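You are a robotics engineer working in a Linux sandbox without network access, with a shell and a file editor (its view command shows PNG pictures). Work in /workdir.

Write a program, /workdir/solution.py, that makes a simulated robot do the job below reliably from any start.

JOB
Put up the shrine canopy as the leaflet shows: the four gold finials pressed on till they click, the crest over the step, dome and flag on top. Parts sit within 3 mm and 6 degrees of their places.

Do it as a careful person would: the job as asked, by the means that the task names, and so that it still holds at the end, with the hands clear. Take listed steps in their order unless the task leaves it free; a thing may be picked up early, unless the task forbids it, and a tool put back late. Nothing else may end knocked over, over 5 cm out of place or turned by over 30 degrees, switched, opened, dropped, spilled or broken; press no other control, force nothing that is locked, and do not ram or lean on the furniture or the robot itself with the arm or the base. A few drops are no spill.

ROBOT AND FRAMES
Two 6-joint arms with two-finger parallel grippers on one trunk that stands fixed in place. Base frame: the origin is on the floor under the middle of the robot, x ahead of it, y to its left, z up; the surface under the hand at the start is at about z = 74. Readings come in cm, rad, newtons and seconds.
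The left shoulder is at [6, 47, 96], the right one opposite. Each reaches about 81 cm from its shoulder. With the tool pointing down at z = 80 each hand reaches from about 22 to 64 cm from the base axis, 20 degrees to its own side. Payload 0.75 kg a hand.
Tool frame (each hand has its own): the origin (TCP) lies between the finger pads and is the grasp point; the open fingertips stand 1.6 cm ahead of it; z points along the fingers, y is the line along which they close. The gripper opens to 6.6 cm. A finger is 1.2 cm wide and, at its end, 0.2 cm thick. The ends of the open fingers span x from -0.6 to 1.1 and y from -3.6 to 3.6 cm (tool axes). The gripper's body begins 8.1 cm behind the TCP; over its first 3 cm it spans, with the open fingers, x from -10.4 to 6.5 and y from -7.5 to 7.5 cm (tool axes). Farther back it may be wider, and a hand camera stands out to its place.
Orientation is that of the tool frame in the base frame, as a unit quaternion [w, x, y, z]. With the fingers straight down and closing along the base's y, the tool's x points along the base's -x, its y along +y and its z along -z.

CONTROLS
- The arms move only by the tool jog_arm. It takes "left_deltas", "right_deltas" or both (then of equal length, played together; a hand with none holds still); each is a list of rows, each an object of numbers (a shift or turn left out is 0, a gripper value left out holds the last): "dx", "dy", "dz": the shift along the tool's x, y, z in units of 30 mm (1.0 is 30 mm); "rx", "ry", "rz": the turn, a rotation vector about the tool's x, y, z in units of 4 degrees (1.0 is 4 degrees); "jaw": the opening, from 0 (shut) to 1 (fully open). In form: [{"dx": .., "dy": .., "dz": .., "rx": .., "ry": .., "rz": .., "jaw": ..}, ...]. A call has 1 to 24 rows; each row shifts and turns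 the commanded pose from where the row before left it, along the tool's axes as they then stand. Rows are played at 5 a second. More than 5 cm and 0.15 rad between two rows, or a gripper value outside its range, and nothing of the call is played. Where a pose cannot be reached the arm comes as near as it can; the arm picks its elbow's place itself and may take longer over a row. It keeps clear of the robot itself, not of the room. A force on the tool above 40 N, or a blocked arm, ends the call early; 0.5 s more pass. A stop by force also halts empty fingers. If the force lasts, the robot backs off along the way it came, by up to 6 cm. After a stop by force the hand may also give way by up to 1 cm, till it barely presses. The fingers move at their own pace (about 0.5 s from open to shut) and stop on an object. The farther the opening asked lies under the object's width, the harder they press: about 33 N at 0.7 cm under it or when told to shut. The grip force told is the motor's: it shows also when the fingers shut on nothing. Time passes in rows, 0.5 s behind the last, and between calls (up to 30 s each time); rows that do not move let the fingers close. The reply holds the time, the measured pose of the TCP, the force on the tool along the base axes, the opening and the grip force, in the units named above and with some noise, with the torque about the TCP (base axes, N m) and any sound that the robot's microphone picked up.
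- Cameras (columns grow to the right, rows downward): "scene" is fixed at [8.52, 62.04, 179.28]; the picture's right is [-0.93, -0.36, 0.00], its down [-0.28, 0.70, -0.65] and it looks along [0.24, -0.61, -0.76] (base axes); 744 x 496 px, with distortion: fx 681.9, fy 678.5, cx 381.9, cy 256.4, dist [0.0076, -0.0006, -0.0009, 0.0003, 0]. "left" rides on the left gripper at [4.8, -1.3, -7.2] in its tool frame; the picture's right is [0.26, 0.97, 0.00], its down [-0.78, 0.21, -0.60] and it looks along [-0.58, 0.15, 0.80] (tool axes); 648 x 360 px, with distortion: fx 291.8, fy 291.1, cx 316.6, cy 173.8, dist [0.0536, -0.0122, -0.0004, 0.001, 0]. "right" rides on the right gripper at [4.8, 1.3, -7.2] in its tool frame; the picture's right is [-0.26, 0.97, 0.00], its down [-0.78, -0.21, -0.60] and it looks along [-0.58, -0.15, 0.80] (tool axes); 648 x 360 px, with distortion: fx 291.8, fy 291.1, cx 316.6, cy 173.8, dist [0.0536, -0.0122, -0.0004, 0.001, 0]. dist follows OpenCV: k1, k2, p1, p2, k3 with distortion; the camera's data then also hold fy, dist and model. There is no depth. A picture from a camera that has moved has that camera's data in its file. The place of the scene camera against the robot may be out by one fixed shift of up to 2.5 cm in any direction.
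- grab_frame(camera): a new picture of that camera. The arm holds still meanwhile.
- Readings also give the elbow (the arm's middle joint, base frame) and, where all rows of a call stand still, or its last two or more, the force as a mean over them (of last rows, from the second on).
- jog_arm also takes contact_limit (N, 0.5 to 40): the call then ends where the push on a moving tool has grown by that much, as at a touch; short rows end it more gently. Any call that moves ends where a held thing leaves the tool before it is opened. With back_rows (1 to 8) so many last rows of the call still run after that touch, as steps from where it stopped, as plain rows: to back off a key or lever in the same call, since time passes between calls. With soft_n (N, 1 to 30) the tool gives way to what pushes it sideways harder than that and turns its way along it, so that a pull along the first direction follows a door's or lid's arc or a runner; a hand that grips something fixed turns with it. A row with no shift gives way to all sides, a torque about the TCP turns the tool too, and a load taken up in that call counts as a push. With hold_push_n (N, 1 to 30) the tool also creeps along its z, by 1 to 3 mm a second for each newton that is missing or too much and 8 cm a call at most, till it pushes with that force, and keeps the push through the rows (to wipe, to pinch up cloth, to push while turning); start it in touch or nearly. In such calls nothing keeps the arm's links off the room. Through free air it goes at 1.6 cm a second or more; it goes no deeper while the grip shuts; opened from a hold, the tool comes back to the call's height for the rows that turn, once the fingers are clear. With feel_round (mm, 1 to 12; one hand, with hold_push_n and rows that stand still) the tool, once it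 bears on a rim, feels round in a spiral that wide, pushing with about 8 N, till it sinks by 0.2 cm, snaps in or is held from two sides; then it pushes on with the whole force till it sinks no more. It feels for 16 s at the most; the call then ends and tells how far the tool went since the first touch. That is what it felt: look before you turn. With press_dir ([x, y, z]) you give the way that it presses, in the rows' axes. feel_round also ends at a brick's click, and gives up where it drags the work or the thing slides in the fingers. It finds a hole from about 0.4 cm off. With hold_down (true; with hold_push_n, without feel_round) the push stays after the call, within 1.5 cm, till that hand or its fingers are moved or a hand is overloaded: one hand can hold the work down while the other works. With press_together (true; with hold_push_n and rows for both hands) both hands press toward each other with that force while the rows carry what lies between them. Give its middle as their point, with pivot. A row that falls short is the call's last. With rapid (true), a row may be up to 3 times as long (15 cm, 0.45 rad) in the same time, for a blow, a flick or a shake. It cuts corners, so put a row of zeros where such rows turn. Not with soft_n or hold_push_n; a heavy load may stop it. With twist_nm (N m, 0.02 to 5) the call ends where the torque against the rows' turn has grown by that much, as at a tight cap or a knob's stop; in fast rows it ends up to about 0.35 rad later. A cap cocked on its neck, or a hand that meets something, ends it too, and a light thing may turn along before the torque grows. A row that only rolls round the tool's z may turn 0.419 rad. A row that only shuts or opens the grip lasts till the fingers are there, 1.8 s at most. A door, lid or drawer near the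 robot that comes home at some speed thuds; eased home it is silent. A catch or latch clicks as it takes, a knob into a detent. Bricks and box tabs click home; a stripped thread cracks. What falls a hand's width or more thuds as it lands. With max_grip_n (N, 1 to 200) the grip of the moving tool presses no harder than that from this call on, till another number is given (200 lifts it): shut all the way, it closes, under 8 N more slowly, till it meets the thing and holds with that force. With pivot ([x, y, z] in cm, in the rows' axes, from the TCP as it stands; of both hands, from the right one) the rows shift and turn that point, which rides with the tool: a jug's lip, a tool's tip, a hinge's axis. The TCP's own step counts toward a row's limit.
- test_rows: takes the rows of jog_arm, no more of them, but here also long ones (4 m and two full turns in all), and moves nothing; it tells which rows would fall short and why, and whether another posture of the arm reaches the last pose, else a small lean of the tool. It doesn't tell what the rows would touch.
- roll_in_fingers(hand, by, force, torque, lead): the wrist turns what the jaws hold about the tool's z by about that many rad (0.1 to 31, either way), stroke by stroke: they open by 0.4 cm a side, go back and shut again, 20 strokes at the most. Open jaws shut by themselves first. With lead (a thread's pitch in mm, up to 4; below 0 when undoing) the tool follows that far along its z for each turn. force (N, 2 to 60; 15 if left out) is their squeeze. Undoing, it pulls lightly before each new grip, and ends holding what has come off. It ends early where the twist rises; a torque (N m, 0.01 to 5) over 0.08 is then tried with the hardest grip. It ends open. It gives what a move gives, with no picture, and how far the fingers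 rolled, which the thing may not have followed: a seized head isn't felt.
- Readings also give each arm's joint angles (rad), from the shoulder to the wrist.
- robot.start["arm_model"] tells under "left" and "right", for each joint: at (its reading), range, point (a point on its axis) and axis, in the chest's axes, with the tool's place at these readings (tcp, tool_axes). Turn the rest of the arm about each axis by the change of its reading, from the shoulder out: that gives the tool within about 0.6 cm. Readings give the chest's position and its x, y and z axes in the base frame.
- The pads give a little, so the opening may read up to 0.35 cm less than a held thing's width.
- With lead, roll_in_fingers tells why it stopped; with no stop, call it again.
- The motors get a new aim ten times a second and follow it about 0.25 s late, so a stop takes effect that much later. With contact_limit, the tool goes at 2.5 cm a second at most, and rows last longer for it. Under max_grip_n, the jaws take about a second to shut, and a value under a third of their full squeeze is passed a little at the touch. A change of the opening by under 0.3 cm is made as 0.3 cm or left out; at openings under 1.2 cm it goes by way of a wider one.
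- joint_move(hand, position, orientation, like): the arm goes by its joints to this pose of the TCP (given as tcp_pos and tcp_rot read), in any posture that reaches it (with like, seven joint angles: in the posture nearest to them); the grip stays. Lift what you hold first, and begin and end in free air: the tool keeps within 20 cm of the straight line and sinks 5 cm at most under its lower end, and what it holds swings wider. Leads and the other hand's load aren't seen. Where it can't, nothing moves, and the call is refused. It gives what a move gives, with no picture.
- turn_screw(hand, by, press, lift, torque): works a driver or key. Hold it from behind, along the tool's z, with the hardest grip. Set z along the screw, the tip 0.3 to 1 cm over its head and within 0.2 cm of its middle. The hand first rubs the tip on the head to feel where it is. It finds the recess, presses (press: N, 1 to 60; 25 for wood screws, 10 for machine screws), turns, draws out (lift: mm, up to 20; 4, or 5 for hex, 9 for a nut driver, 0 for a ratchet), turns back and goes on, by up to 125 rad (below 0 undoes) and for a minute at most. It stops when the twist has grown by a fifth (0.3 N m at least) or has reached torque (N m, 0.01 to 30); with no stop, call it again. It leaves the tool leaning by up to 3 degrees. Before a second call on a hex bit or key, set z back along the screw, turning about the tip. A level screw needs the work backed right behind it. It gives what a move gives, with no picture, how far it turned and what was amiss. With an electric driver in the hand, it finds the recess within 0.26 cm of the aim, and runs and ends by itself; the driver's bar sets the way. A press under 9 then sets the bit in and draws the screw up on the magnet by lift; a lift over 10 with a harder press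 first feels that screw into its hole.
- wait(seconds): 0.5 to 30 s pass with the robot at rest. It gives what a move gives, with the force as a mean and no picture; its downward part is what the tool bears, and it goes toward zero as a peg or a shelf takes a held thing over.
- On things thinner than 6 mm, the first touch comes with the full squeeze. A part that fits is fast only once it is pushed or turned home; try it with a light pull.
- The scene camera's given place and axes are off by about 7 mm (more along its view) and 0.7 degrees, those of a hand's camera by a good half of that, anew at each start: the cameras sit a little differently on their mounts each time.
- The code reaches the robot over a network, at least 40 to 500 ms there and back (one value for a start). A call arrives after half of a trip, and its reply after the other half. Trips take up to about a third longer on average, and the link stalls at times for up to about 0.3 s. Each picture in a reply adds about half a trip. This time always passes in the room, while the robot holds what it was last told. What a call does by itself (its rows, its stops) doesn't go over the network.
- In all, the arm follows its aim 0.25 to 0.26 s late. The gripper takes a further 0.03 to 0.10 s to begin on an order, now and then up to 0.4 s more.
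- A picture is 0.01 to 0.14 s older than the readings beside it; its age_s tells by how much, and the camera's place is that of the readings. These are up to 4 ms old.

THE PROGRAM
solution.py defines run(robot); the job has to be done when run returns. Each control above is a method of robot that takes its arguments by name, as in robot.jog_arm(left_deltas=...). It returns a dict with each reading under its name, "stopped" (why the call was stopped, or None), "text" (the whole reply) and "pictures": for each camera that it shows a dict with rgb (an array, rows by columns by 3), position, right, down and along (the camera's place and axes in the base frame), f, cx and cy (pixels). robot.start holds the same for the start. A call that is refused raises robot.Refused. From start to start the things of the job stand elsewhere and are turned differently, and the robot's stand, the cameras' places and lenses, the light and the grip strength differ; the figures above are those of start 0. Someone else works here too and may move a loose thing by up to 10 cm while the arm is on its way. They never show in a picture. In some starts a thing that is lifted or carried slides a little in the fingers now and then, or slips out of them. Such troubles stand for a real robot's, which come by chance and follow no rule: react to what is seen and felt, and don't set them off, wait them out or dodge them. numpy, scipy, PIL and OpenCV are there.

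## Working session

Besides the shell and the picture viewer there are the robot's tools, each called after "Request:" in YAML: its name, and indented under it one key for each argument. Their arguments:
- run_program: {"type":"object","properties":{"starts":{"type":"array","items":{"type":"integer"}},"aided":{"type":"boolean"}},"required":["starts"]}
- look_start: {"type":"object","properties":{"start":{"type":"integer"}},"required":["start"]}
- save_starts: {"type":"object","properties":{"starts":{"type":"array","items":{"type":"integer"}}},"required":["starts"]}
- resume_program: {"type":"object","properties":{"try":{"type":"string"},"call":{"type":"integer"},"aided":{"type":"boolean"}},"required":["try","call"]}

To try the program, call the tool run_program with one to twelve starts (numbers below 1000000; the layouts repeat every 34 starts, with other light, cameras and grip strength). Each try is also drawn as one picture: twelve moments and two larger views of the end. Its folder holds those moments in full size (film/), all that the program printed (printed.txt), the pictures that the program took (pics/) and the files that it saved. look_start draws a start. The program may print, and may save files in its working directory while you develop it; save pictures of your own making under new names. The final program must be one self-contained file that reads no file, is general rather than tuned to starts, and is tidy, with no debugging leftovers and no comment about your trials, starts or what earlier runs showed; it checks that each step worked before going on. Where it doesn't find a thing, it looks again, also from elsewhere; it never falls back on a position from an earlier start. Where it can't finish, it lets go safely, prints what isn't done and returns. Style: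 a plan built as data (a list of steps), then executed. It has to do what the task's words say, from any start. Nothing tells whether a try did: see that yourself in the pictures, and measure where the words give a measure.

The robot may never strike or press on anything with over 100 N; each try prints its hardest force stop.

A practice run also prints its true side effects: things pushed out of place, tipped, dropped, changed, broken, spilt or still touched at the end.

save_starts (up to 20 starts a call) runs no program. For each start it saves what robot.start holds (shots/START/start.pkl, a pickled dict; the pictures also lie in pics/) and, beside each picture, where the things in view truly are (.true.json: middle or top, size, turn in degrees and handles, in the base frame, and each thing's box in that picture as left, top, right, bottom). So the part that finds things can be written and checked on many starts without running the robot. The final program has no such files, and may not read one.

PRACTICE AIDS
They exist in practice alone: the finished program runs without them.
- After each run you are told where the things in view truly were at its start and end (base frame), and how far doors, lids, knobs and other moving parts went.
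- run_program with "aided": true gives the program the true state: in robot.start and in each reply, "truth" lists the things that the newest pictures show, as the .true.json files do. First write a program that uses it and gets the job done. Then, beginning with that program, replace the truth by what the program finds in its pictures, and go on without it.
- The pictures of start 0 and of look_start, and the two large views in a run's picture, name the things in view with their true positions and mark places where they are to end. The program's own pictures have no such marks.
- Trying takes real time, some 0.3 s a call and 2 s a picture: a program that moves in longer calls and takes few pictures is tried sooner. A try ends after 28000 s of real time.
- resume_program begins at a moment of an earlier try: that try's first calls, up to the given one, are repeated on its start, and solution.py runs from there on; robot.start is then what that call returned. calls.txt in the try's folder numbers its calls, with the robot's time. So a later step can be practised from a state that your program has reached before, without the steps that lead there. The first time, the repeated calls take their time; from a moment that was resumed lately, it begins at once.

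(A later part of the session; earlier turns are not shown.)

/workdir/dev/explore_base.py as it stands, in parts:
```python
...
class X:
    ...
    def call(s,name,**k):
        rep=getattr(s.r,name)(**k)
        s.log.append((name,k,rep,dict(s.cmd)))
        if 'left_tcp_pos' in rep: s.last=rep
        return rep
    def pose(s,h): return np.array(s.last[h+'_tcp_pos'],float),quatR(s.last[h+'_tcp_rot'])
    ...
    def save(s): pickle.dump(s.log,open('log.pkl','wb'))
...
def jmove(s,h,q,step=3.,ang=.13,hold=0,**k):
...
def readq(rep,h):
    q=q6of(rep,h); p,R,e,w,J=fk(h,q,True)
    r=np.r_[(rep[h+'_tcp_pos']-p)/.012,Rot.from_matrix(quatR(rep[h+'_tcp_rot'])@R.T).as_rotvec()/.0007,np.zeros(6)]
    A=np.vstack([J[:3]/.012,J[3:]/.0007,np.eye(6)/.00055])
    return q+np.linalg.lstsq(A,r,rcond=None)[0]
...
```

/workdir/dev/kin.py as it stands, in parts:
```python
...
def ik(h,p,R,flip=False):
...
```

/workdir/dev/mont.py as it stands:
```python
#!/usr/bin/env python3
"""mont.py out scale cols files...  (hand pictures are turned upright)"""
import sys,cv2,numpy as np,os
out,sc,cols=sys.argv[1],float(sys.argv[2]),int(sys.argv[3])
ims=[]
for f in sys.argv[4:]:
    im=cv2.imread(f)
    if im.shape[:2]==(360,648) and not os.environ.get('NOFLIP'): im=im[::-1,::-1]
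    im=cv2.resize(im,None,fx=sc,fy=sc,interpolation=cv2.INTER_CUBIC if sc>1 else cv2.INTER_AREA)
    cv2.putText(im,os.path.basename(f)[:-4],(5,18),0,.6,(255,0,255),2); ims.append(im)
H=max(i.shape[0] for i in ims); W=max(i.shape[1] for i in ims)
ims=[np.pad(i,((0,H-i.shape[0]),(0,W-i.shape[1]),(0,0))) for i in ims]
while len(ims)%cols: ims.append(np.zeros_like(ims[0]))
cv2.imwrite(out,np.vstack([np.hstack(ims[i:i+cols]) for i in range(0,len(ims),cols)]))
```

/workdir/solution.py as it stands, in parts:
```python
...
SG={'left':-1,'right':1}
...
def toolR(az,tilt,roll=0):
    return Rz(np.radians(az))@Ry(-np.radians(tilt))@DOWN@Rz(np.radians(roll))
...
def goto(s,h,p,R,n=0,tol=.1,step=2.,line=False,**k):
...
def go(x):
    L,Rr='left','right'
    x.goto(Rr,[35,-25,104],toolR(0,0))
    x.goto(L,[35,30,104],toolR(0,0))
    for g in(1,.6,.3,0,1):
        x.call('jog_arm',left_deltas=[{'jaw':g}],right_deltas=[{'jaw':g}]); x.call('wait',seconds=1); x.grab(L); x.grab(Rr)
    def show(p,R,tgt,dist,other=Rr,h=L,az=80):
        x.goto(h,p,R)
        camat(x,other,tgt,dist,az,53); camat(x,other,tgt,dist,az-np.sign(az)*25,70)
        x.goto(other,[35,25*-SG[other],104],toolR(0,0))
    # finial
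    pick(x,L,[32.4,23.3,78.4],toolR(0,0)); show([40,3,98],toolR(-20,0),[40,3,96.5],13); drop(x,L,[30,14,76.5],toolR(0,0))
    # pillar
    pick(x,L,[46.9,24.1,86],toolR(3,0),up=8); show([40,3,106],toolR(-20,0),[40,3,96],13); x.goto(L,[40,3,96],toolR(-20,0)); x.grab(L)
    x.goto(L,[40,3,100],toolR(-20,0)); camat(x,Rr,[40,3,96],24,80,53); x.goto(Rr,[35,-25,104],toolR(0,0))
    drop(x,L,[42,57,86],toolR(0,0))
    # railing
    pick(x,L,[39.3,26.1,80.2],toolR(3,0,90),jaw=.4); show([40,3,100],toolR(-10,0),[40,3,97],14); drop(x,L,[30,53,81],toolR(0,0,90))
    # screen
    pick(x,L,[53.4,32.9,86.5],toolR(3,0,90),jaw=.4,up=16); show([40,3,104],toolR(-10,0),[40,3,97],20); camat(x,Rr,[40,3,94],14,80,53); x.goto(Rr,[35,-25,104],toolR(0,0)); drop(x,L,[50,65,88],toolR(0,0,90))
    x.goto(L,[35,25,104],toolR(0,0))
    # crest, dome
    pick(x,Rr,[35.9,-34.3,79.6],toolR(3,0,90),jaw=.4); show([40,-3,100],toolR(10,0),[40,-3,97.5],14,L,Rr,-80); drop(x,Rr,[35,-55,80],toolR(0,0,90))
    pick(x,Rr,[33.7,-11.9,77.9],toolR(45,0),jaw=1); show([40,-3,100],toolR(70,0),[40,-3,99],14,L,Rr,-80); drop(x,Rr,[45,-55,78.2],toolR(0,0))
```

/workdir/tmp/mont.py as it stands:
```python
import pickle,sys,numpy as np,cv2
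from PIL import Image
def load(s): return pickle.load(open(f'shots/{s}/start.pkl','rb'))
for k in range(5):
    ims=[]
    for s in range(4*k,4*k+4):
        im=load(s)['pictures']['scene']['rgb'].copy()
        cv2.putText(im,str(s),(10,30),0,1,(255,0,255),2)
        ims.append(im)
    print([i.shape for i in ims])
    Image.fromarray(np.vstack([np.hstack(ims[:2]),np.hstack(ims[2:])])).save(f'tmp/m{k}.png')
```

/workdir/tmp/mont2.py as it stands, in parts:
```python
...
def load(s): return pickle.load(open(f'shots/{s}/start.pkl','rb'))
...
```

Request:
run_program:
  starts: [18]
  aided: true

```text
start 18: the program crashed; ended at 92 s after 78 calls; force stops 0; side effects: makhar pillar is still touched; picture: runs/007_start18/film.png
truly, at the start (base frame, cm): canopy plinth middle [43.3, 2.9, 75.4], turned -87.0 degrees; pillar middle [45.9, 40.9, 82.4], turned -87.0 degrees; pillar middle [46.3, 35.3, 82.4], turned -87.0 degrees; pillar middle [46.6, 29.7, 82.4], turned -87.0 degrees; pillar middle [46.9, 24.1, 82.4], turned -87.0 degrees; back screen middle [53.4, 32.9, 80.7], turned -87.0 degrees; side railing middle [38.6, 38.0, 77.2], turned -87.0 degrees; side railing middle [39.3, 26.1, 77.2], turned -87.0 degrees; canopy roof middle [50.1, -27.0, 77.7], turned -87.0 degrees; dome middle [33.7, -11.9, 77.1], turned -87.0 degrees; saffron flag middle [56.1, -9.7, 74.4], turned 81.0 degrees; crest middle [35.9, -34.3, 77.6], turned -87.0 degrees; gold finial middle [31.5, 40.0, 77.7], turned -87.0 degrees; gold finial middle [31.8, 34.4, 77.7], turned -87.0 degrees; gold finial middle [32.1, 28.9, 77.7], turned -87.0 degrees; gold finial middle [32.4, 23.3, 77.7], turned -87.0 degrees
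truly, at the end (base frame, cm): canopy plinth middle [43.3, 2.9, 75.4], turned -87.0 degrees; pillar middle [45.9, 40.9, 82.4], turned -87.0 degrees; pillar middle [46.3, 35.3, 82.4], turned -87.0 degrees; pillar middle [46.6, 29.7, 82.4], turned -87.0 degrees; pillar middle [47.1, 23.9, 90.4], turned -87.0 degrees; back screen middle [53.4, 32.9, 80.7], turned -87.0 degrees; side railing middle [38.6, 38.1, 77.2], turned -87.0 degrees; side railing middle [39.3, 26.1, 77.2], turned -87.0 degrees; canopy roof middle [50.1, -27.0, 77.7], turned -87.0 degrees; dome middle [33.7, -11.9, 77.1], turned -87.0 degrees; saffron flag middle [56.1, -9.7, 74.4], turned 81.0 degrees; crest middle [35.9, -34.3, 77.6], turned -87.0 degrees; gold finial middle [31.5, 40.1, 77.7], turned -87.0 degrees; gold finial middle [31.8, 34.5, 77.7], turned -87.0 degrees; gold finial middle [32.1, 28.9, 77.7], turned -87.0 degrees; gold finial middle [30.2, 14.2, 75.7], turned -86.0 degrees
1 right goto [ 35. -25. 104.] err [ 0.11 -0.21  0.35] [ 1.1  0.1 -0.1] [10.2, 7.9, 4.6] 6.59
2 left goto [ 35.  30. 104.] err [ 0.02 -0.03 -0.2 ] [ 0.3  0.3 -0.1] [-7.2, 5.7, -5.2] 6.59
24 left goto [32.4 23.3 90.4] err [-0.03  0.08 -0.01] [ 0.4 -0.1  0.1] [2.5, -1.1, 6.0] 3.26
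32 left goto [32.4 23.3 78.4] err [-0.12  0.   -0.06] [ 0.2  0.3 -0.2] [-6.8, 4.5, 2.5] 3.26
40 left goto [32.4 23.3 90.4] err [0.05 0.07 0.07] [ 0.2  0.  -0.1] [-0.9, 0.2, -7.5] 1.96
42 left goto [40.  3. 98.] err [ 0.19  0.02 -0.49] [ 0.8  0.4 -0.3] [-13.8, 18.5, -5.8] 1.96
43 right goto [39.2 -0.9 98.8] err [-0.35 -0.19  0.2 ] [-0.   0.2  0.3] [-5.0, -5.3, 2.3] 6.55
46 right goto [37.3 -0.6 97.5] err [-0.02 -0.07  0.16] [ 0.1 -0.  -0. ] [7.7, 12.1, -4.1] 6.55
49 right goto [ 35. -25. 104.] err [-0.24 -0.24  0.24] [ 1.2 -0.3 -0.1] [-0.4, -0.3, -7.1] 6.55
50 left goto [30.  14.  88.5] err [-0.01  0.18 -0.27] [0.9 0.2 0.1] [8.0, -9.6, -1.6] 1.96
54 left goto [30.  14.  76.5] err [ 0.08  0.18 -0.15] [0.4 0.1 0.1] [0.9, -2.8, 5.7] 1.96
62 left goto [30.  14.  94.5] err [ 0.02  0.07 -0.34] [ 0.8  0.  -0.1] [0.1, 0.7, -7.0] 6.59
64 left goto [46.9 24.1 94. ] err [-0.08 -0.05 -0.05] [ 0.2  0.1 -0.1] [-13.5, 7.4, -3.5] 3.29
71 left goto [46.9 24.1 86. ] err [-0.14  0.14 -0.64] [0.3 0.6 0.1] [11.0, -6.5, -3.0] 3.29
77 left goto [46.9 24.1 94. ] err [ 0.06  0.04 -0.69] [0.4 0.4 0.3] [0.4, 0.5, -7.6] 1.63
Traceback (most recent call last):
  File "solution.py", line 128, in run
    try: go(x)
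         ~~^^^
  File "solution.py", line 151, in go
    pick(x,L,[46.9,24.1,86],toolR(3,0),up=8); show([40,3,106],toolR(-20,0),[40,3,96],13); x.goto(L,[40,3,96],toolR(-20,0)); x.grab(L)
                                              ~~~~^^^^^^^^^^^^^^^^^^^^^^^^^^^^^^^^^^^^^^
  File "solution.py", line 145, in show
    x.goto(h,p,R)
    ~~~~~~^^^^^^^
  File "solution.py", line 112, in goto
    p=np.array(p,float); qt=ikn(h,p,R,s.q[h])-s.off[h]
                            ~~~^^^^^^^^^^^^^^
  File "solution.py", line 109, in ikn
    assert c[0] is not None,('unreachable',h,p)
           ^^^^^^^^^^^^^^^^
AssertionError: ('unreachable', 'left', array([ 40.,   3., 106.]))
```

```bash
cd /workdir; python3 - <<'E'
s=open('solution.py').read()
s=s.replace("[40,3,","[32,4,").replace("[40,-3,","[32,-4,").replace("[35,-25,104]","[35,-27,102]").replace("25*-SG[other],104","27*-SG[other],102")
s=s.replace("    x.goto(L,[35,25,104],toolR(0,0))","    x.goto(L,[35,27,102],toolR(0,0))")
open('solution.py','w').write(s)
E
```

```text
(no output)
```

Request:
run_program:
  starts: [18]
  aided: true

```text
start 18: the program ran to its end; ended at 406 s after 284 calls; force stops 1, the hardest at 40 N; side effects: none; picture: runs/008_start18/film.png
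truly, at the start (base frame, cm): canopy plinth middle [43.3, 2.9, 75.4], turned -87.0 degrees; pillar middle [45.9, 40.9, 82.4], turned -87.0 degrees; pillar middle [46.3, 35.3, 82.4], turned -87.0 degrees; pillar middle [46.6, 29.7, 82.4], turned -87.0 degrees; pillar middle [46.9, 24.1, 82.4], turned -87.0 degrees; back screen middle [53.4, 32.9, 80.7], turned -87.0 degrees; side railing middle [38.6, 38.0, 77.2], turned -87.0 degrees; side railing middle [39.3, 26.1, 77.2], turned -87.0 degrees; canopy roof middle [50.1, -27.0, 77.7], turned -87.0 degrees; dome middle [33.7, -11.9, 77.1], turned -87.0 degrees; saffron flag middle [56.1, -9.7, 74.4], turned 81.0 degrees; crest middle [35.9, -34.3, 77.6], turned -87.0 degrees; gold finial middle [31.5, 40.0, 77.7], turned -87.0 degrees; gold finial middle [31.8, 34.4, 77.7], turned -87.0 degrees; gold finial middle [32.1, 28.9, 77.7], turned -87.0 degrees; gold finial middle [32.4, 23.3, 77.7], turned -87.0 degrees
truly, at the end (base frame, cm): canopy plinth middle [43.3, 2.9, 75.4], turned -87.0 degrees; pillar middle [46.0, 40.9, 82.4], turned -87.0 degrees; pillar middle [46.3, 35.3, 82.4], turned -87.0 degrees; pillar middle [46.6, 29.7, 82.4], turned -87.0 degrees; pillar middle [42.3, 56.5, 81.8], turned -90.0 degrees; back screen middle [43.7, 64.4, 74.3], turned -90.0 degrees; side railing middle [38.6, 38.1, 77.2], turned -87.0 degrees; side railing middle [30.6, 52.9, 76.6], turned -90.0 degrees; canopy roof middle [50.1, -27.0, 77.7], turned -88.0 degrees; dome middle [44.7, -54.4, 77.1], turned -113.0 degrees; saffron flag middle [56.1, -9.7, 74.4], turned 81.0 degrees; crest middle [35.0, -54.1, 76.6], turned -90.0 degrees; gold finial middle [31.5, 40.1, 77.7], turned -87.0 degrees; gold finial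 middle [31.8, 34.5, 77.7], turned -87.0 degrees; gold finial middle [32.1, 28.9, 77.7], turned -87.0 degrees; gold finial middle [30.2, 14.1, 75.7], turned -87.0 degrees
left goto [50. 65. 88.] err [-0.29 -0.09 -0.23] [-0.4  0.4 -0. ] [2.4, 0.9, 3.5] 0.52
199 left goto [ 50.  65. 106.] err [-0.1   0.06 -0.08] [-0.2 -0.1 -0.1] [-14.3, -6.7, -7.9] 6.59
201 left goto [ 35.  27. 102.] err [0.1  0.21 0.08] [0.5 0.2 0.1] [11.2, -6.0, 3.9] 6.59
203 right goto [ 35.9 -34.3  91.6] err [-0.09  0.07  0.27] [ 0.9 -0.2  0.2] [1.5, 0.2, 5.7] 2.66
212 right goto [ 35.9 -34.3  79.6] err [-0.01  0.04  0.03] [-0.5  0.1  0. ] [-9.3, -5.2, 1.1] 2.66
219 right goto [ 35.9 -34.3  91.6] err [-0.11  0.09  0.2 ] [ 1.1 -0.3 -0.3] [-0.3, 0.6, -7.9] 0.52
221 right goto [ 32.  -4. 100.] err [ 0.03 -0.16  0.35] [ 0.4 -0.3 -0.2] [-10.9, -17.4, -5.9] 0.52
222 left goto [ 30.9   0.8 100. ] err [-0.04  0.19 -0.4 ] [ 1.  -0.  -0.1] [1.2, -0.8, 5.5] 6.59
225 left goto [28.7  0.3 98.4] err [ 0.03 -0.02 -0.14] [ 0.8  0.2 -0. ] [1.7, -1.9, 4.4] 6.59
228 left goto [ 35.  27. 102.] err [ -4.63 -24.83  -5.92] [-34.4 -43.9 -44.5] [-1.6, -1.6, -4.2] 6.59
230 right goto [ 35. -55.  92.] err [-0.05  0.26 -0.21] [ 1.6 -0.3 -0.1] [12.1, -3.5, -1.4] 0.52
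234 right goto [ 35. -55.  80.] err [-0.03  0.49 -0.16] [ 1.5 -0.3  0.1] [2.7, -2.3, 6.9] 0.52
242 right goto [ 35. -55.  98.] err [-0.28  0.19 -0.29] [ 1.5 -0.2 -0. ] [1.2, 0.1, -8.9] 6.59
245 right goto [ 33.7 -11.9  89.9] err [-0.15  0.14  0.51] [ 0.5 -0.4 -0.1] [-7.4, -11.1, -0.3] 6.59
254 right goto [ 33.7 -11.9  77.9] err [-0.16 -0.25 -0.22] [-0.3  0.1 -0.3] [-6.8, -8.1, 1.7] 6.59
STOP stopped in row 3 (right hand): the held thing left the tool; the commanded pose is now the measured one
262 right goto [ 33.7 -11.9  89.9] err [-0.06  0.   -0.06] [-0.1  0.1  0. ] [-1.7, -0.1, -7.1] 1.78
264 right goto [ 32.  -4. 100.] err [-0.14 -0.1   0.01] [ 0.1 -0.5 -0.2] [-10.6, -16.9, -6.6] 1.78
265 left goto [ 30.9   0.8 101.5] err [-0.49  1.19 -4.42] [-5.7  9.9 25.6] [-1.8, 2.0, 0.3] 6.59
268 left goto [28.7  0.3 99.9] err [-0.83 -0.04 -3.16] [-6.7  9.7 24. ] [-1.6, 9.7, 1.6] 6.59
271 left goto [ 35.  27. 102.] err [ -5.99 -17.07  -7.54] [-31.6 -22.6  -3.2] [5.4, -7.9, -4.4] 6.59
273 right goto [ 45.  -55.   90.2] err [-0.15  0.3  -0.43] [1.5 0.1 0.1] [13.7, -3.1, -1.4] 1.78
STOP stopped in row 2 (right hand): the force on the tool passed its limit at 40 N (the readings are from after the stop); the commanded pose is now the measured one
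277 right goto [ 45.  -55.   78.2] err [0.89 0.42 2.03] [ 1.2 -2.6 -0.3] [6.5, -1.4, 7.5] 1.81
284 right goto [ 45.  -55.   96.2] err [-0.05 -0.03 -0.25] [0.  0.4 0.1] [-0.5, 0.6, -8.5] 6.59
```

```bash
cd /workdir; ls runs/008_start18/pics/*.png | xargs -n1 basename | tr '\n' ' '; grep -n -i "stop" runs/008_start18/printed.txt | cut -c1-150;  F=$(ls runs/008_start18/pics/*.png | grep -v 000_); dev/mont.py tmp/a.png 0.6 5 $(echo "$F" | sed -n 1,60p)
```

```text
000_left.png 000_right.png 000_scene.png 006_left.png 007_right.png 011_left.png 012_right.png 015_left.png 016_right.png 020_left.png 021_right.png 024_left.png 025_right.png 038_left.png 040_left.png 047_left.png 053_right.png 056_right.png 085_left.png 087_left.png 092_left.png 098_right.png 101_right.png 105_left.png 110_right.png 142_left.png 145_left.png 151_left.png 156_right.png 159_right.png 191_left.png 193_left.png 200_left.png 205_right.png 208_right.png 214_right.png 246_right.png 248_right.png 253_right.png 258_left.png 261_left.png 291_right.png 293_right.png 300_right.png 304_left.png 307_left.png 62:STOP stopped in row 3 (right hand): the held thing left the tool; the commanded pose is now the measured one
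69:STOP stopped in row 2 (right hand): the force on the tool passed its limit at 40 N (the readings are from after the stop); the commanded pose is no
```

View /workdir/tmp/a.png

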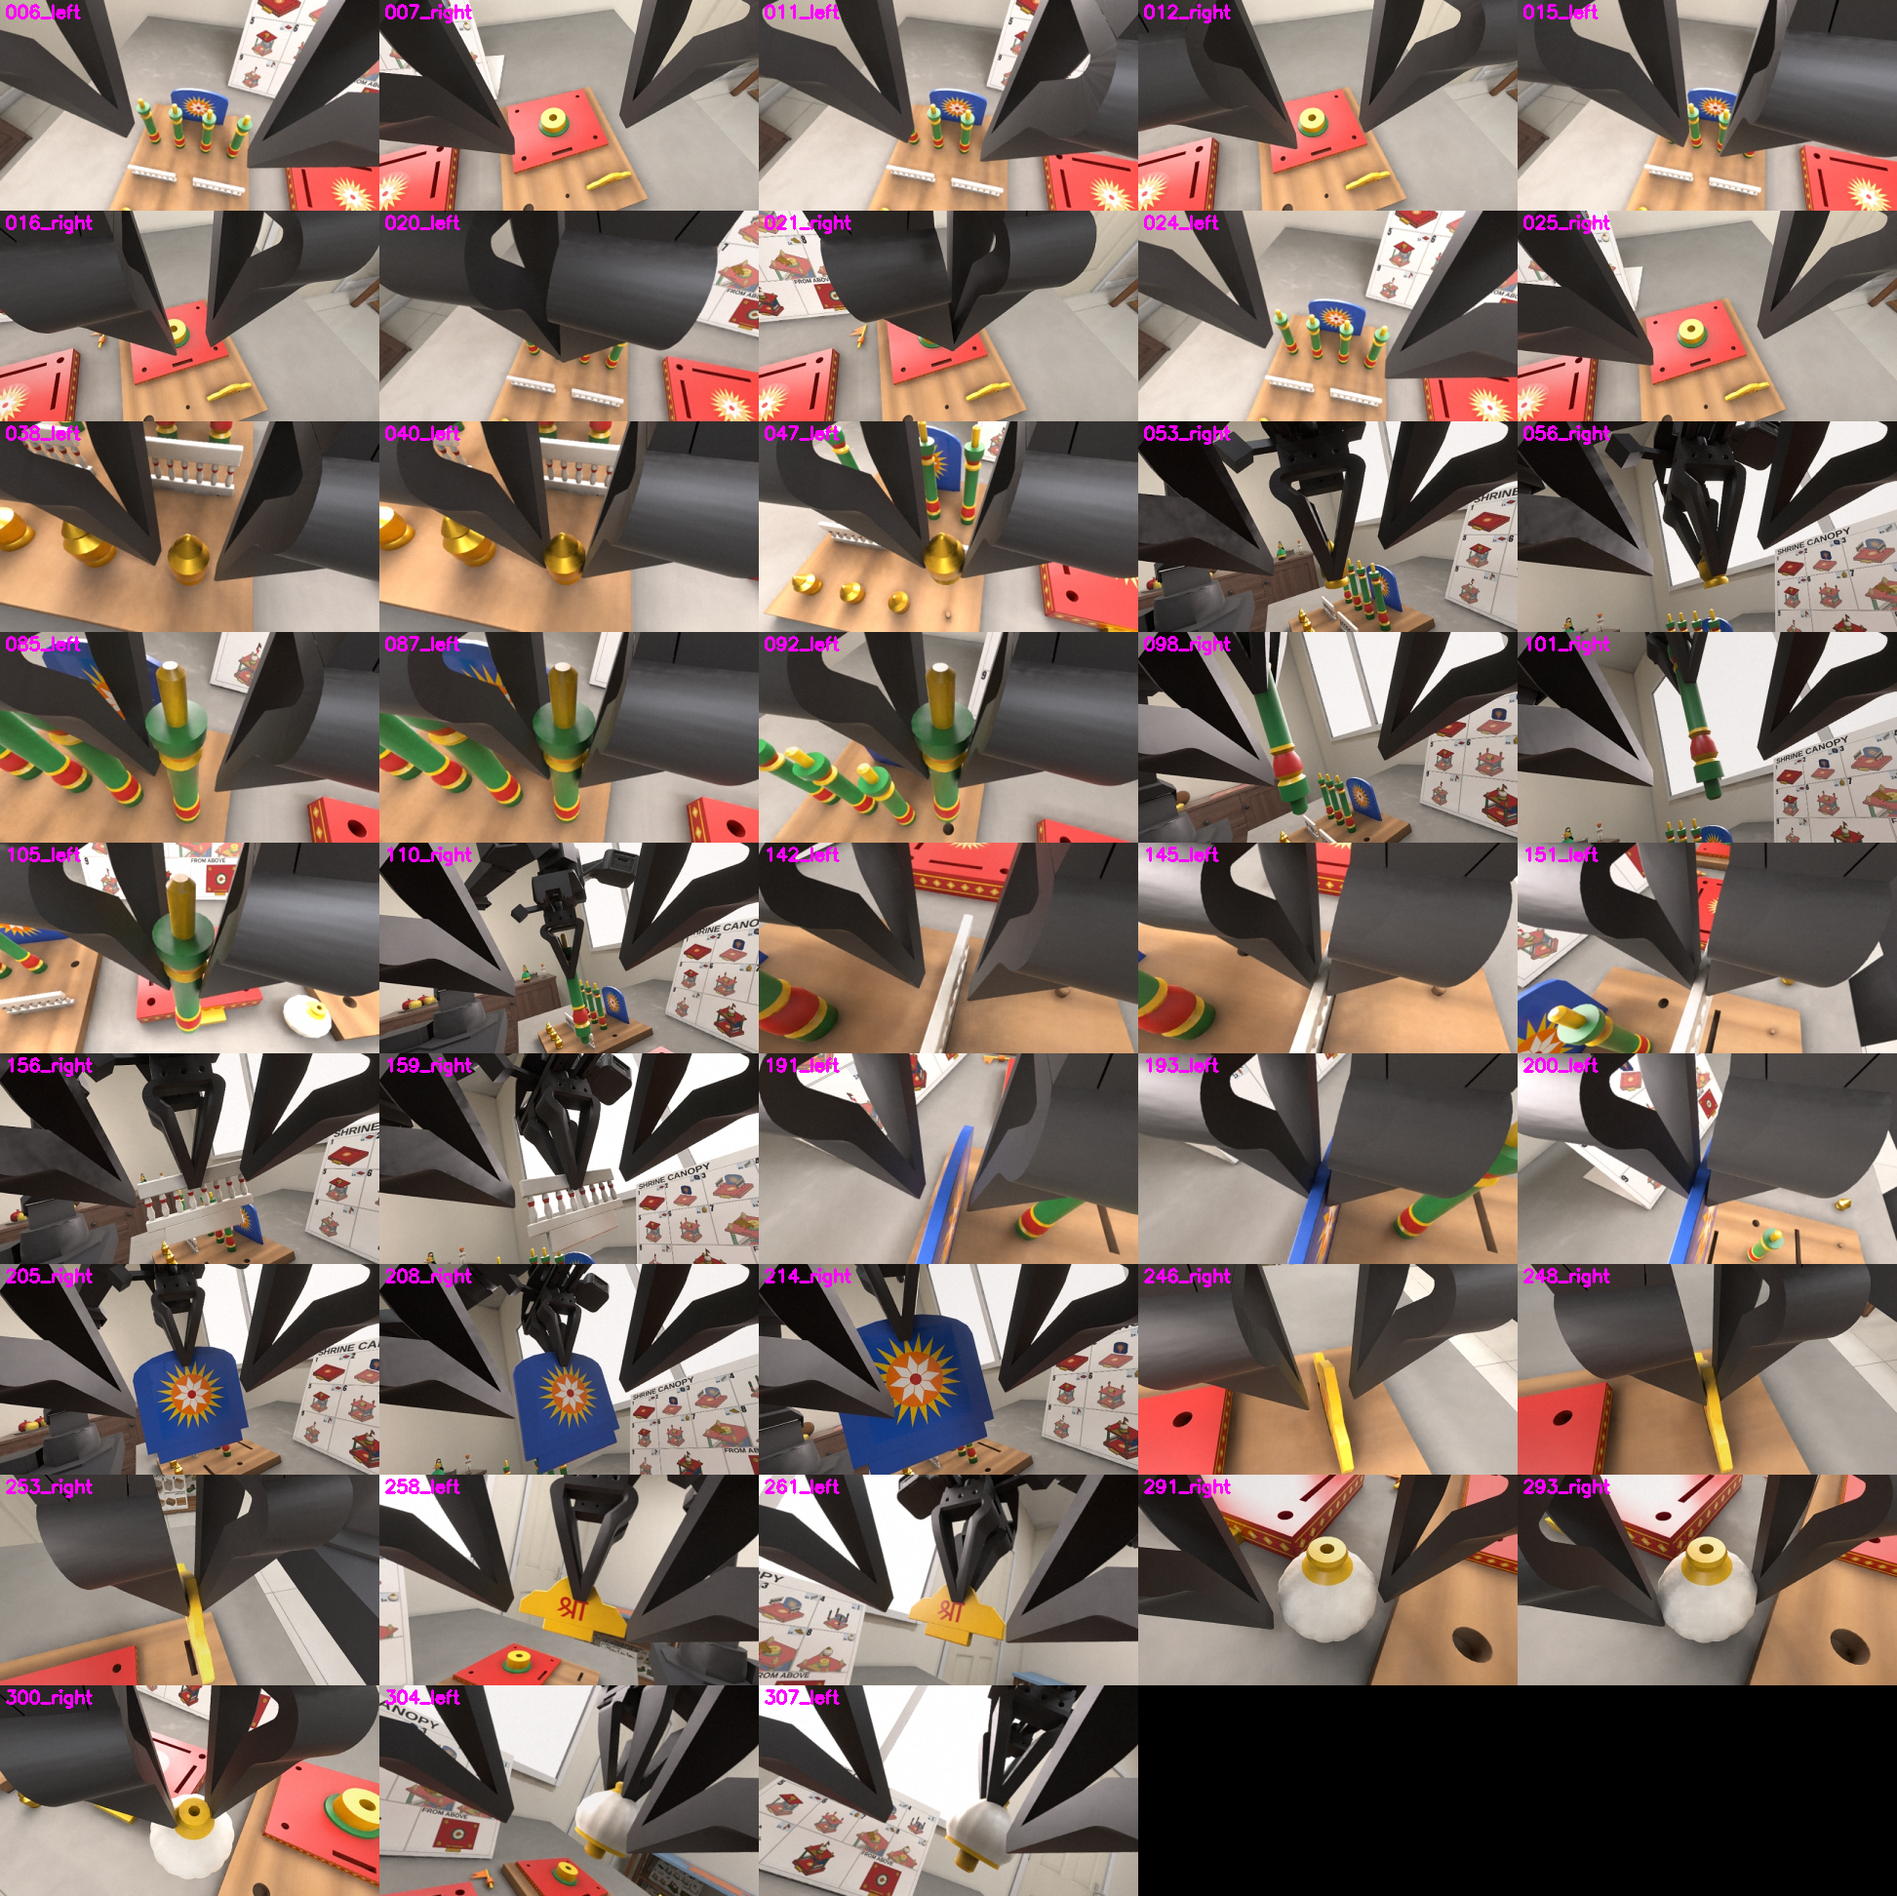

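```bash
cd /workdir; cat > dev/crop.py <<'E'
#!/usr/bin/env python3
"""crop.py out cols size  file:cx:cy:half ... (coords in upright picture)"""
import sys,cv2,numpy as np,os
out,cols,size=sys.argv[1],int(sys.argv[2]),int(sys.argv[3]); ims=[]
for a in sys.argv[4:]:
    f,cx,cy,r=a.split(':'); cx,cy,r=int(cx),int(cy),int(r); im=cv2.imread(f)
    if im.shape[:2]==(360,648): im=im[::-1,::-1]
    im=np.pad(im,((200,200),(200,200),(0,0)))[cy-r+200:cy+r+200,cx-r+200:cx+r+200]
    im=cv2.resize(im,(size,size),interpolation=cv2.INTER_CUBIC); cv2.putText(im,os.path.basename(f)[:-4],(5,18),0,.6,(255,0,255),2); ims.append(im)
while len(ims)%cols: ims.append(np.zeros_like(ims[0]))
cv2.imwrite(out,np.vstack([np.hstack(ims[i:i+cols]) for i in range(0,len(ims),cols)]))
E
chmod +x dev/crop.py; P=runs/008_start18/pics; dev/crop.py tmp/a.png 4 420 $P/101_right.png:325:235:65 $P/105_left.png:315:120:80 $P/056_right.png:315:250:50 $P/047_left.png:400:280:90 $P/159_right.png:325:260:100 $P/156_right.png:330:250:110 $P/208_right.png:320:270:100 $P/214_right.png:330:260:110 $P/261_left.png:340:220:90 $P/307_left.png:375:255:75 $P/304_left.png:385:235:70 $P/300_right.png:330:255:85
```

```text
(no output)
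```

View /workdir/tmp/a.png

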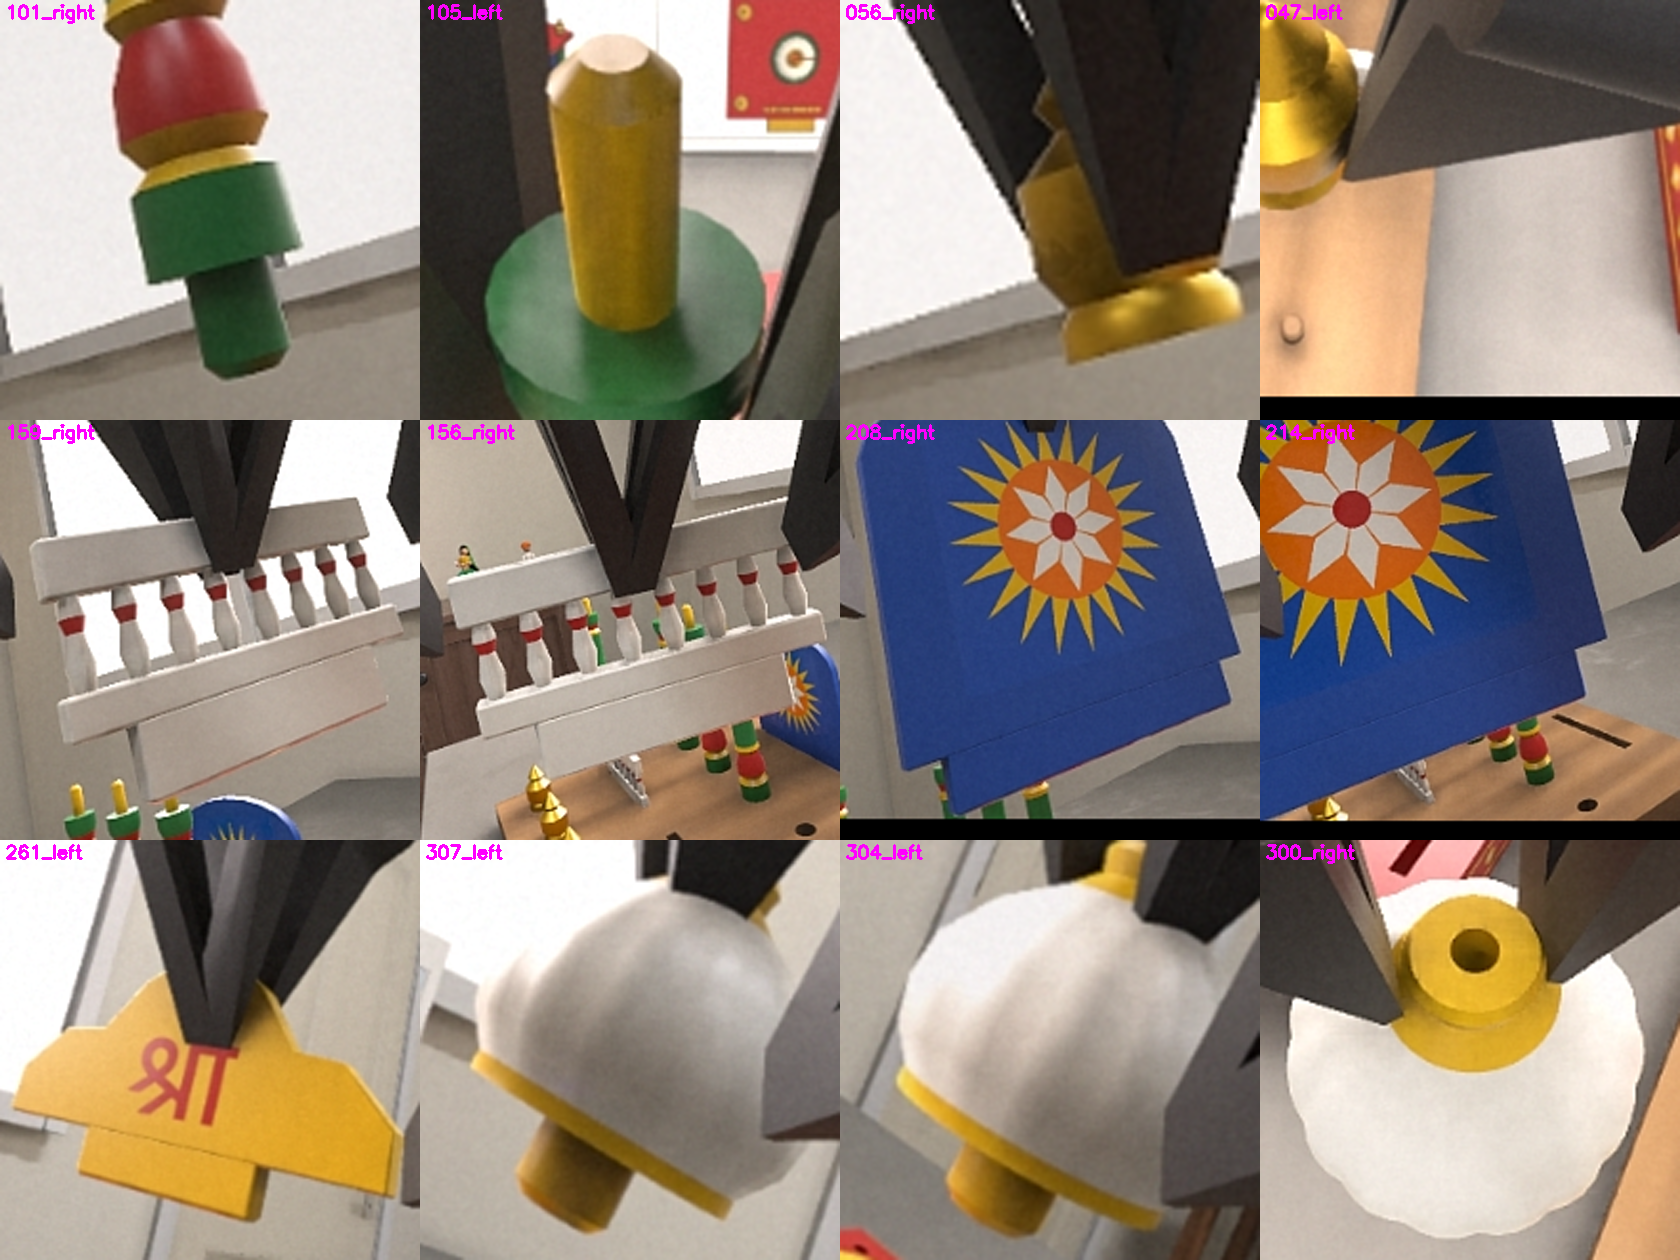

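```bash
cd /workdir
cat dev/kin.py dev/explore_base.py > solution.py; cat >> solution.py <<'E'
def run(robot):
    x=X(robot); x.q={h:ik(h,*x.pose(h)) for h in('left','right')}
    try: go(x)
    finally: x.save()
def go(x):
    h='right'
    q=ik(h,np.array([48,-25,90.]),toolR(25,15)); x.jmove(h,q)
    for i in range(8): x.jmove(h,q)
    for i in range(4): x.call('wait',seconds=1)
    for j in range(6):
        st=3 if j==1 else 1.5
        for d in[st]*20+[-st]*30+[st]*10:
            q=q.copy(); q[j]+=d/1000; x.jmove(h,q)
E
```

```text
(no output)
```

Request:
run_program:
  starts: [18,6]

```text
start 18: the program ran to its end; ended at 333 s after 373 calls; force stops 0; side effects: none; picture: runs/009_start18/film.png
truly, at the start (base frame, cm): canopy plinth middle [43.3, 2.9, 75.4], turned -87.0 degrees; pillar middle [45.9, 40.9, 82.4], turned -87.0 degrees; pillar middle [46.3, 35.3, 82.4], turned -87.0 degrees; pillar middle [46.6, 29.7, 82.4], turned -87.0 degrees; pillar middle [46.9, 24.1, 82.4], turned -87.0 degrees; back screen middle [53.4, 32.9, 80.7], turned -87.0 degrees; side railing middle [38.6, 38.0, 77.2], turned -87.0 degrees; side railing middle [39.3, 26.1, 77.2], turned -87.0 degrees; canopy roof middle [50.1, -27.0, 77.7], turned -87.0 degrees; dome middle [33.7, -11.9, 77.1], turned -87.0 degrees; saffron flag middle [56.1, -9.7, 74.4], turned 81.0 degrees; crest middle [35.9, -34.3, 77.6], turned -87.0 degrees; gold finial middle [31.5, 40.0, 77.7], turned -87.0 degrees; gold finial middle [31.8, 34.4, 77.7], turned -87.0 degrees; gold finial middle [32.1, 28.9, 77.7], turned -87.0 degrees; gold finial middle [32.4, 23.3, 77.7], turned -87.0 degrees
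truly, at the end (base frame, cm): canopy plinth middle [43.3, 2.9, 75.4], turned -87.0 degrees; pillar middle [45.9, 40.9, 82.4], turned -87.0 degrees; pillar middle [46.3, 35.3, 82.4], turned -87.0 degrees; pillar middle [46.6, 29.7, 82.4], turned -87.0 degrees; pillar middle [46.9, 24.1, 82.4], turned -87.0 degrees; back screen middle [53.4, 32.9, 80.7], turned -87.0 degrees; side railing middle [38.6, 38.0, 77.2], turned -87.0 degrees; side railing middle [39.3, 26.1, 77.2], turned -87.0 degrees; canopy roof middle [50.1, -27.0, 77.7], turned -87.0 degrees; dome middle [33.7, -11.9, 77.1], turned -87.0 degrees; saffron flag middle [56.1, -9.7, 74.4], turned 81.0 degrees; crest middle [35.9, -34.3, 77.6], turned -87.0 degrees; gold finial middle [31.5, 40.0, 77.7], turned -87.0 degrees; gold finial middle [31.8, 34.4, 77.7], turned -87.0 degrees; gold finial middle [32.1, 28.9, 77.7], turned -87.0 degrees; gold finial middle [32.4, 23.3, 77.7], turned -87.0 degrees

start 6: the program ran to its end; ended at 297 s after 373 calls; force stops 0; side effects: none; picture: runs/009_start6/film.png
truly, at the start (base frame, cm): canopy plinth middle [51.2, 2.8, 75.4], turned -90.0 degrees; pillar middle [51.4, 38.6, 82.4], turned -92.0 degrees; pillar middle [51.2, 33.0, 82.4], turned -92.0 degrees; pillar middle [51.0, 27.4, 82.4], turned -92.0 degrees; pillar middle [50.8, 21.8, 82.4], turned -92.0 degrees; back screen middle [58.1, 29.9, 80.7], turned -92.0 degrees; side railing middle [43.8, 36.5, 77.2], turned -92.0 degrees; side railing middle [43.4, 24.5, 77.2], turned -92.0 degrees; canopy roof middle [53.1, -26.5, 77.7], turned -90.0 degrees; dome middle [41.2, -6.3, 76.5], turned -100.0 degrees; saffron flag middle [32.3, 12.2, 74.4], turned 55.0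 degrees; crest middle [38.7, -33.3, 77.6], turned -90.0 degrees; gold finial middle [36.9, 39.1, 77.7], turned -92.0 degrees; gold finial middle [36.7, 33.6, 77.7], turned -92.0 degrees; gold finial middle [36.5, 28.0, 77.7], turned -92.0 degrees; gold finial middle [36.3, 22.4, 77.7], turned -92.0 degrees
truly, at the end (base frame, cm): canopy plinth middle [51.2, 2.8, 75.4], turned -90.0 degrees; pillar middle [51.4, 38.6, 82.4], turned -92.0 degrees; pillar middle [51.2, 33.0, 82.4], turned -92.0 degrees; pillar middle [51.0, 27.4, 82.4], turned -92.0 degrees; pillar middle [50.8, 21.8, 82.4], turned -92.0 degrees; back screen middle [58.1, 29.9, 80.7], turned -92.0 degrees; side railing middle [43.8, 36.5, 77.2], turned -92.0 degrees; side railing middle [43.4, 24.5, 77.2], turned -92.0 degrees; canopy roof middle [53.1, -26.5, 77.7], turned -90.0 degrees; dome middle [41.2, -6.3, 76.5], turned -100.0 degrees; saffron flag middle [32.3, 12.2, 74.4], turned 55.0 degrees; crest middle [38.7, -33.3, 77.6], turned -90.0 degrees; gold finial middle [36.9, 39.1, 77.7], turned -92.0 degrees; gold finial middle [36.7, 33.6, 77.7], turned -92.0 degrees; gold finial middle [36.5, 28.0, 77.7], turned -92.0 degrees; gold finial middle [36.3, 22.4, 77.7], turned -92.0 degrees
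```

```bash
cd /workdir; cat > dev/plot.py <<'E'
import numpy as np,cv2
COL=[(255,0,0),(0,150,0),(0,0,255),(200,150,0),(200,0,200),(0,170,200),(0,0,0),(120,120,120)]
def plot(series,W=800,H=260,title='',x=None,dots=False,ylim=None):
    im=np.full((H,W,3),255,np.uint8); lo=min(np.min(s) for s in series); hi=max(np.max(s) for s in series)
    if ylim: lo,hi=ylim
    hi+=1e-9
    for t in np.linspace(lo,hi,5):
        y=int(H-12-(t-lo)/(hi-lo)*(H-30)); cv2.line(im,(45,y),(W,y),(225,225,225)); cv2.putText(im,'%.3g'%t,(0,y+4),0,.4,(0,0,0))
    for k,(s,c) in enumerate(zip(series,COL)):
        xs=np.arange(len(s)) if x is None else np.array(x); xs=(xs-xs.min())/(np.ptp(xs)+1e-9)
        P=np.c_[48+xs*(W-55),H-12-(np.array(s)-lo)/(hi-lo)*(H-30)].astype(np.int32)
        if dots:
            for p in P: cv2.circle(im,tuple(map(int,p)),2,c,-1)
        else: cv2.polylines(im,[P],False,c,1,cv2.LINE_AA)
    cv2.putText(im,title,(50,12),0,.45,(0,0,0)); return im
E
cat > tmp/f3.py <<'E'
import sys,glob; sys.path.insert(0,'/workdir/dev')
from vis0 import *
from plot import plot
exec(open('dev/explore_base.py').read())
cols=[]
for s in (18,6):
    log=pickle.load(open(glob.glob(f'runs/009_start{s}/log.pkl')[0],'rb')); h='right'
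    L=[l for l in log[1:]]
    qc=np.array([ik(h,*l[3][h]) for l in L]); q=np.array([readq(l[2],h) for l in L]); F=np.array([l[2][h+'_contact_force'] for l in L])
    ims=[plot([1000*(qc[:,j]-qc[0,j]),1000*(q[:,j]-qc[0,j])],title=f'joint {j}',H=170,W=900) for j in range(6)]+[plot(F.T,H=170,W=900)]
    cols.append(np.vstack(ims))
cv2.imwrite('tmp/a.png',np.hstack(cols))
E
python3 tmp/f3.py
```

```text
(no output)
```

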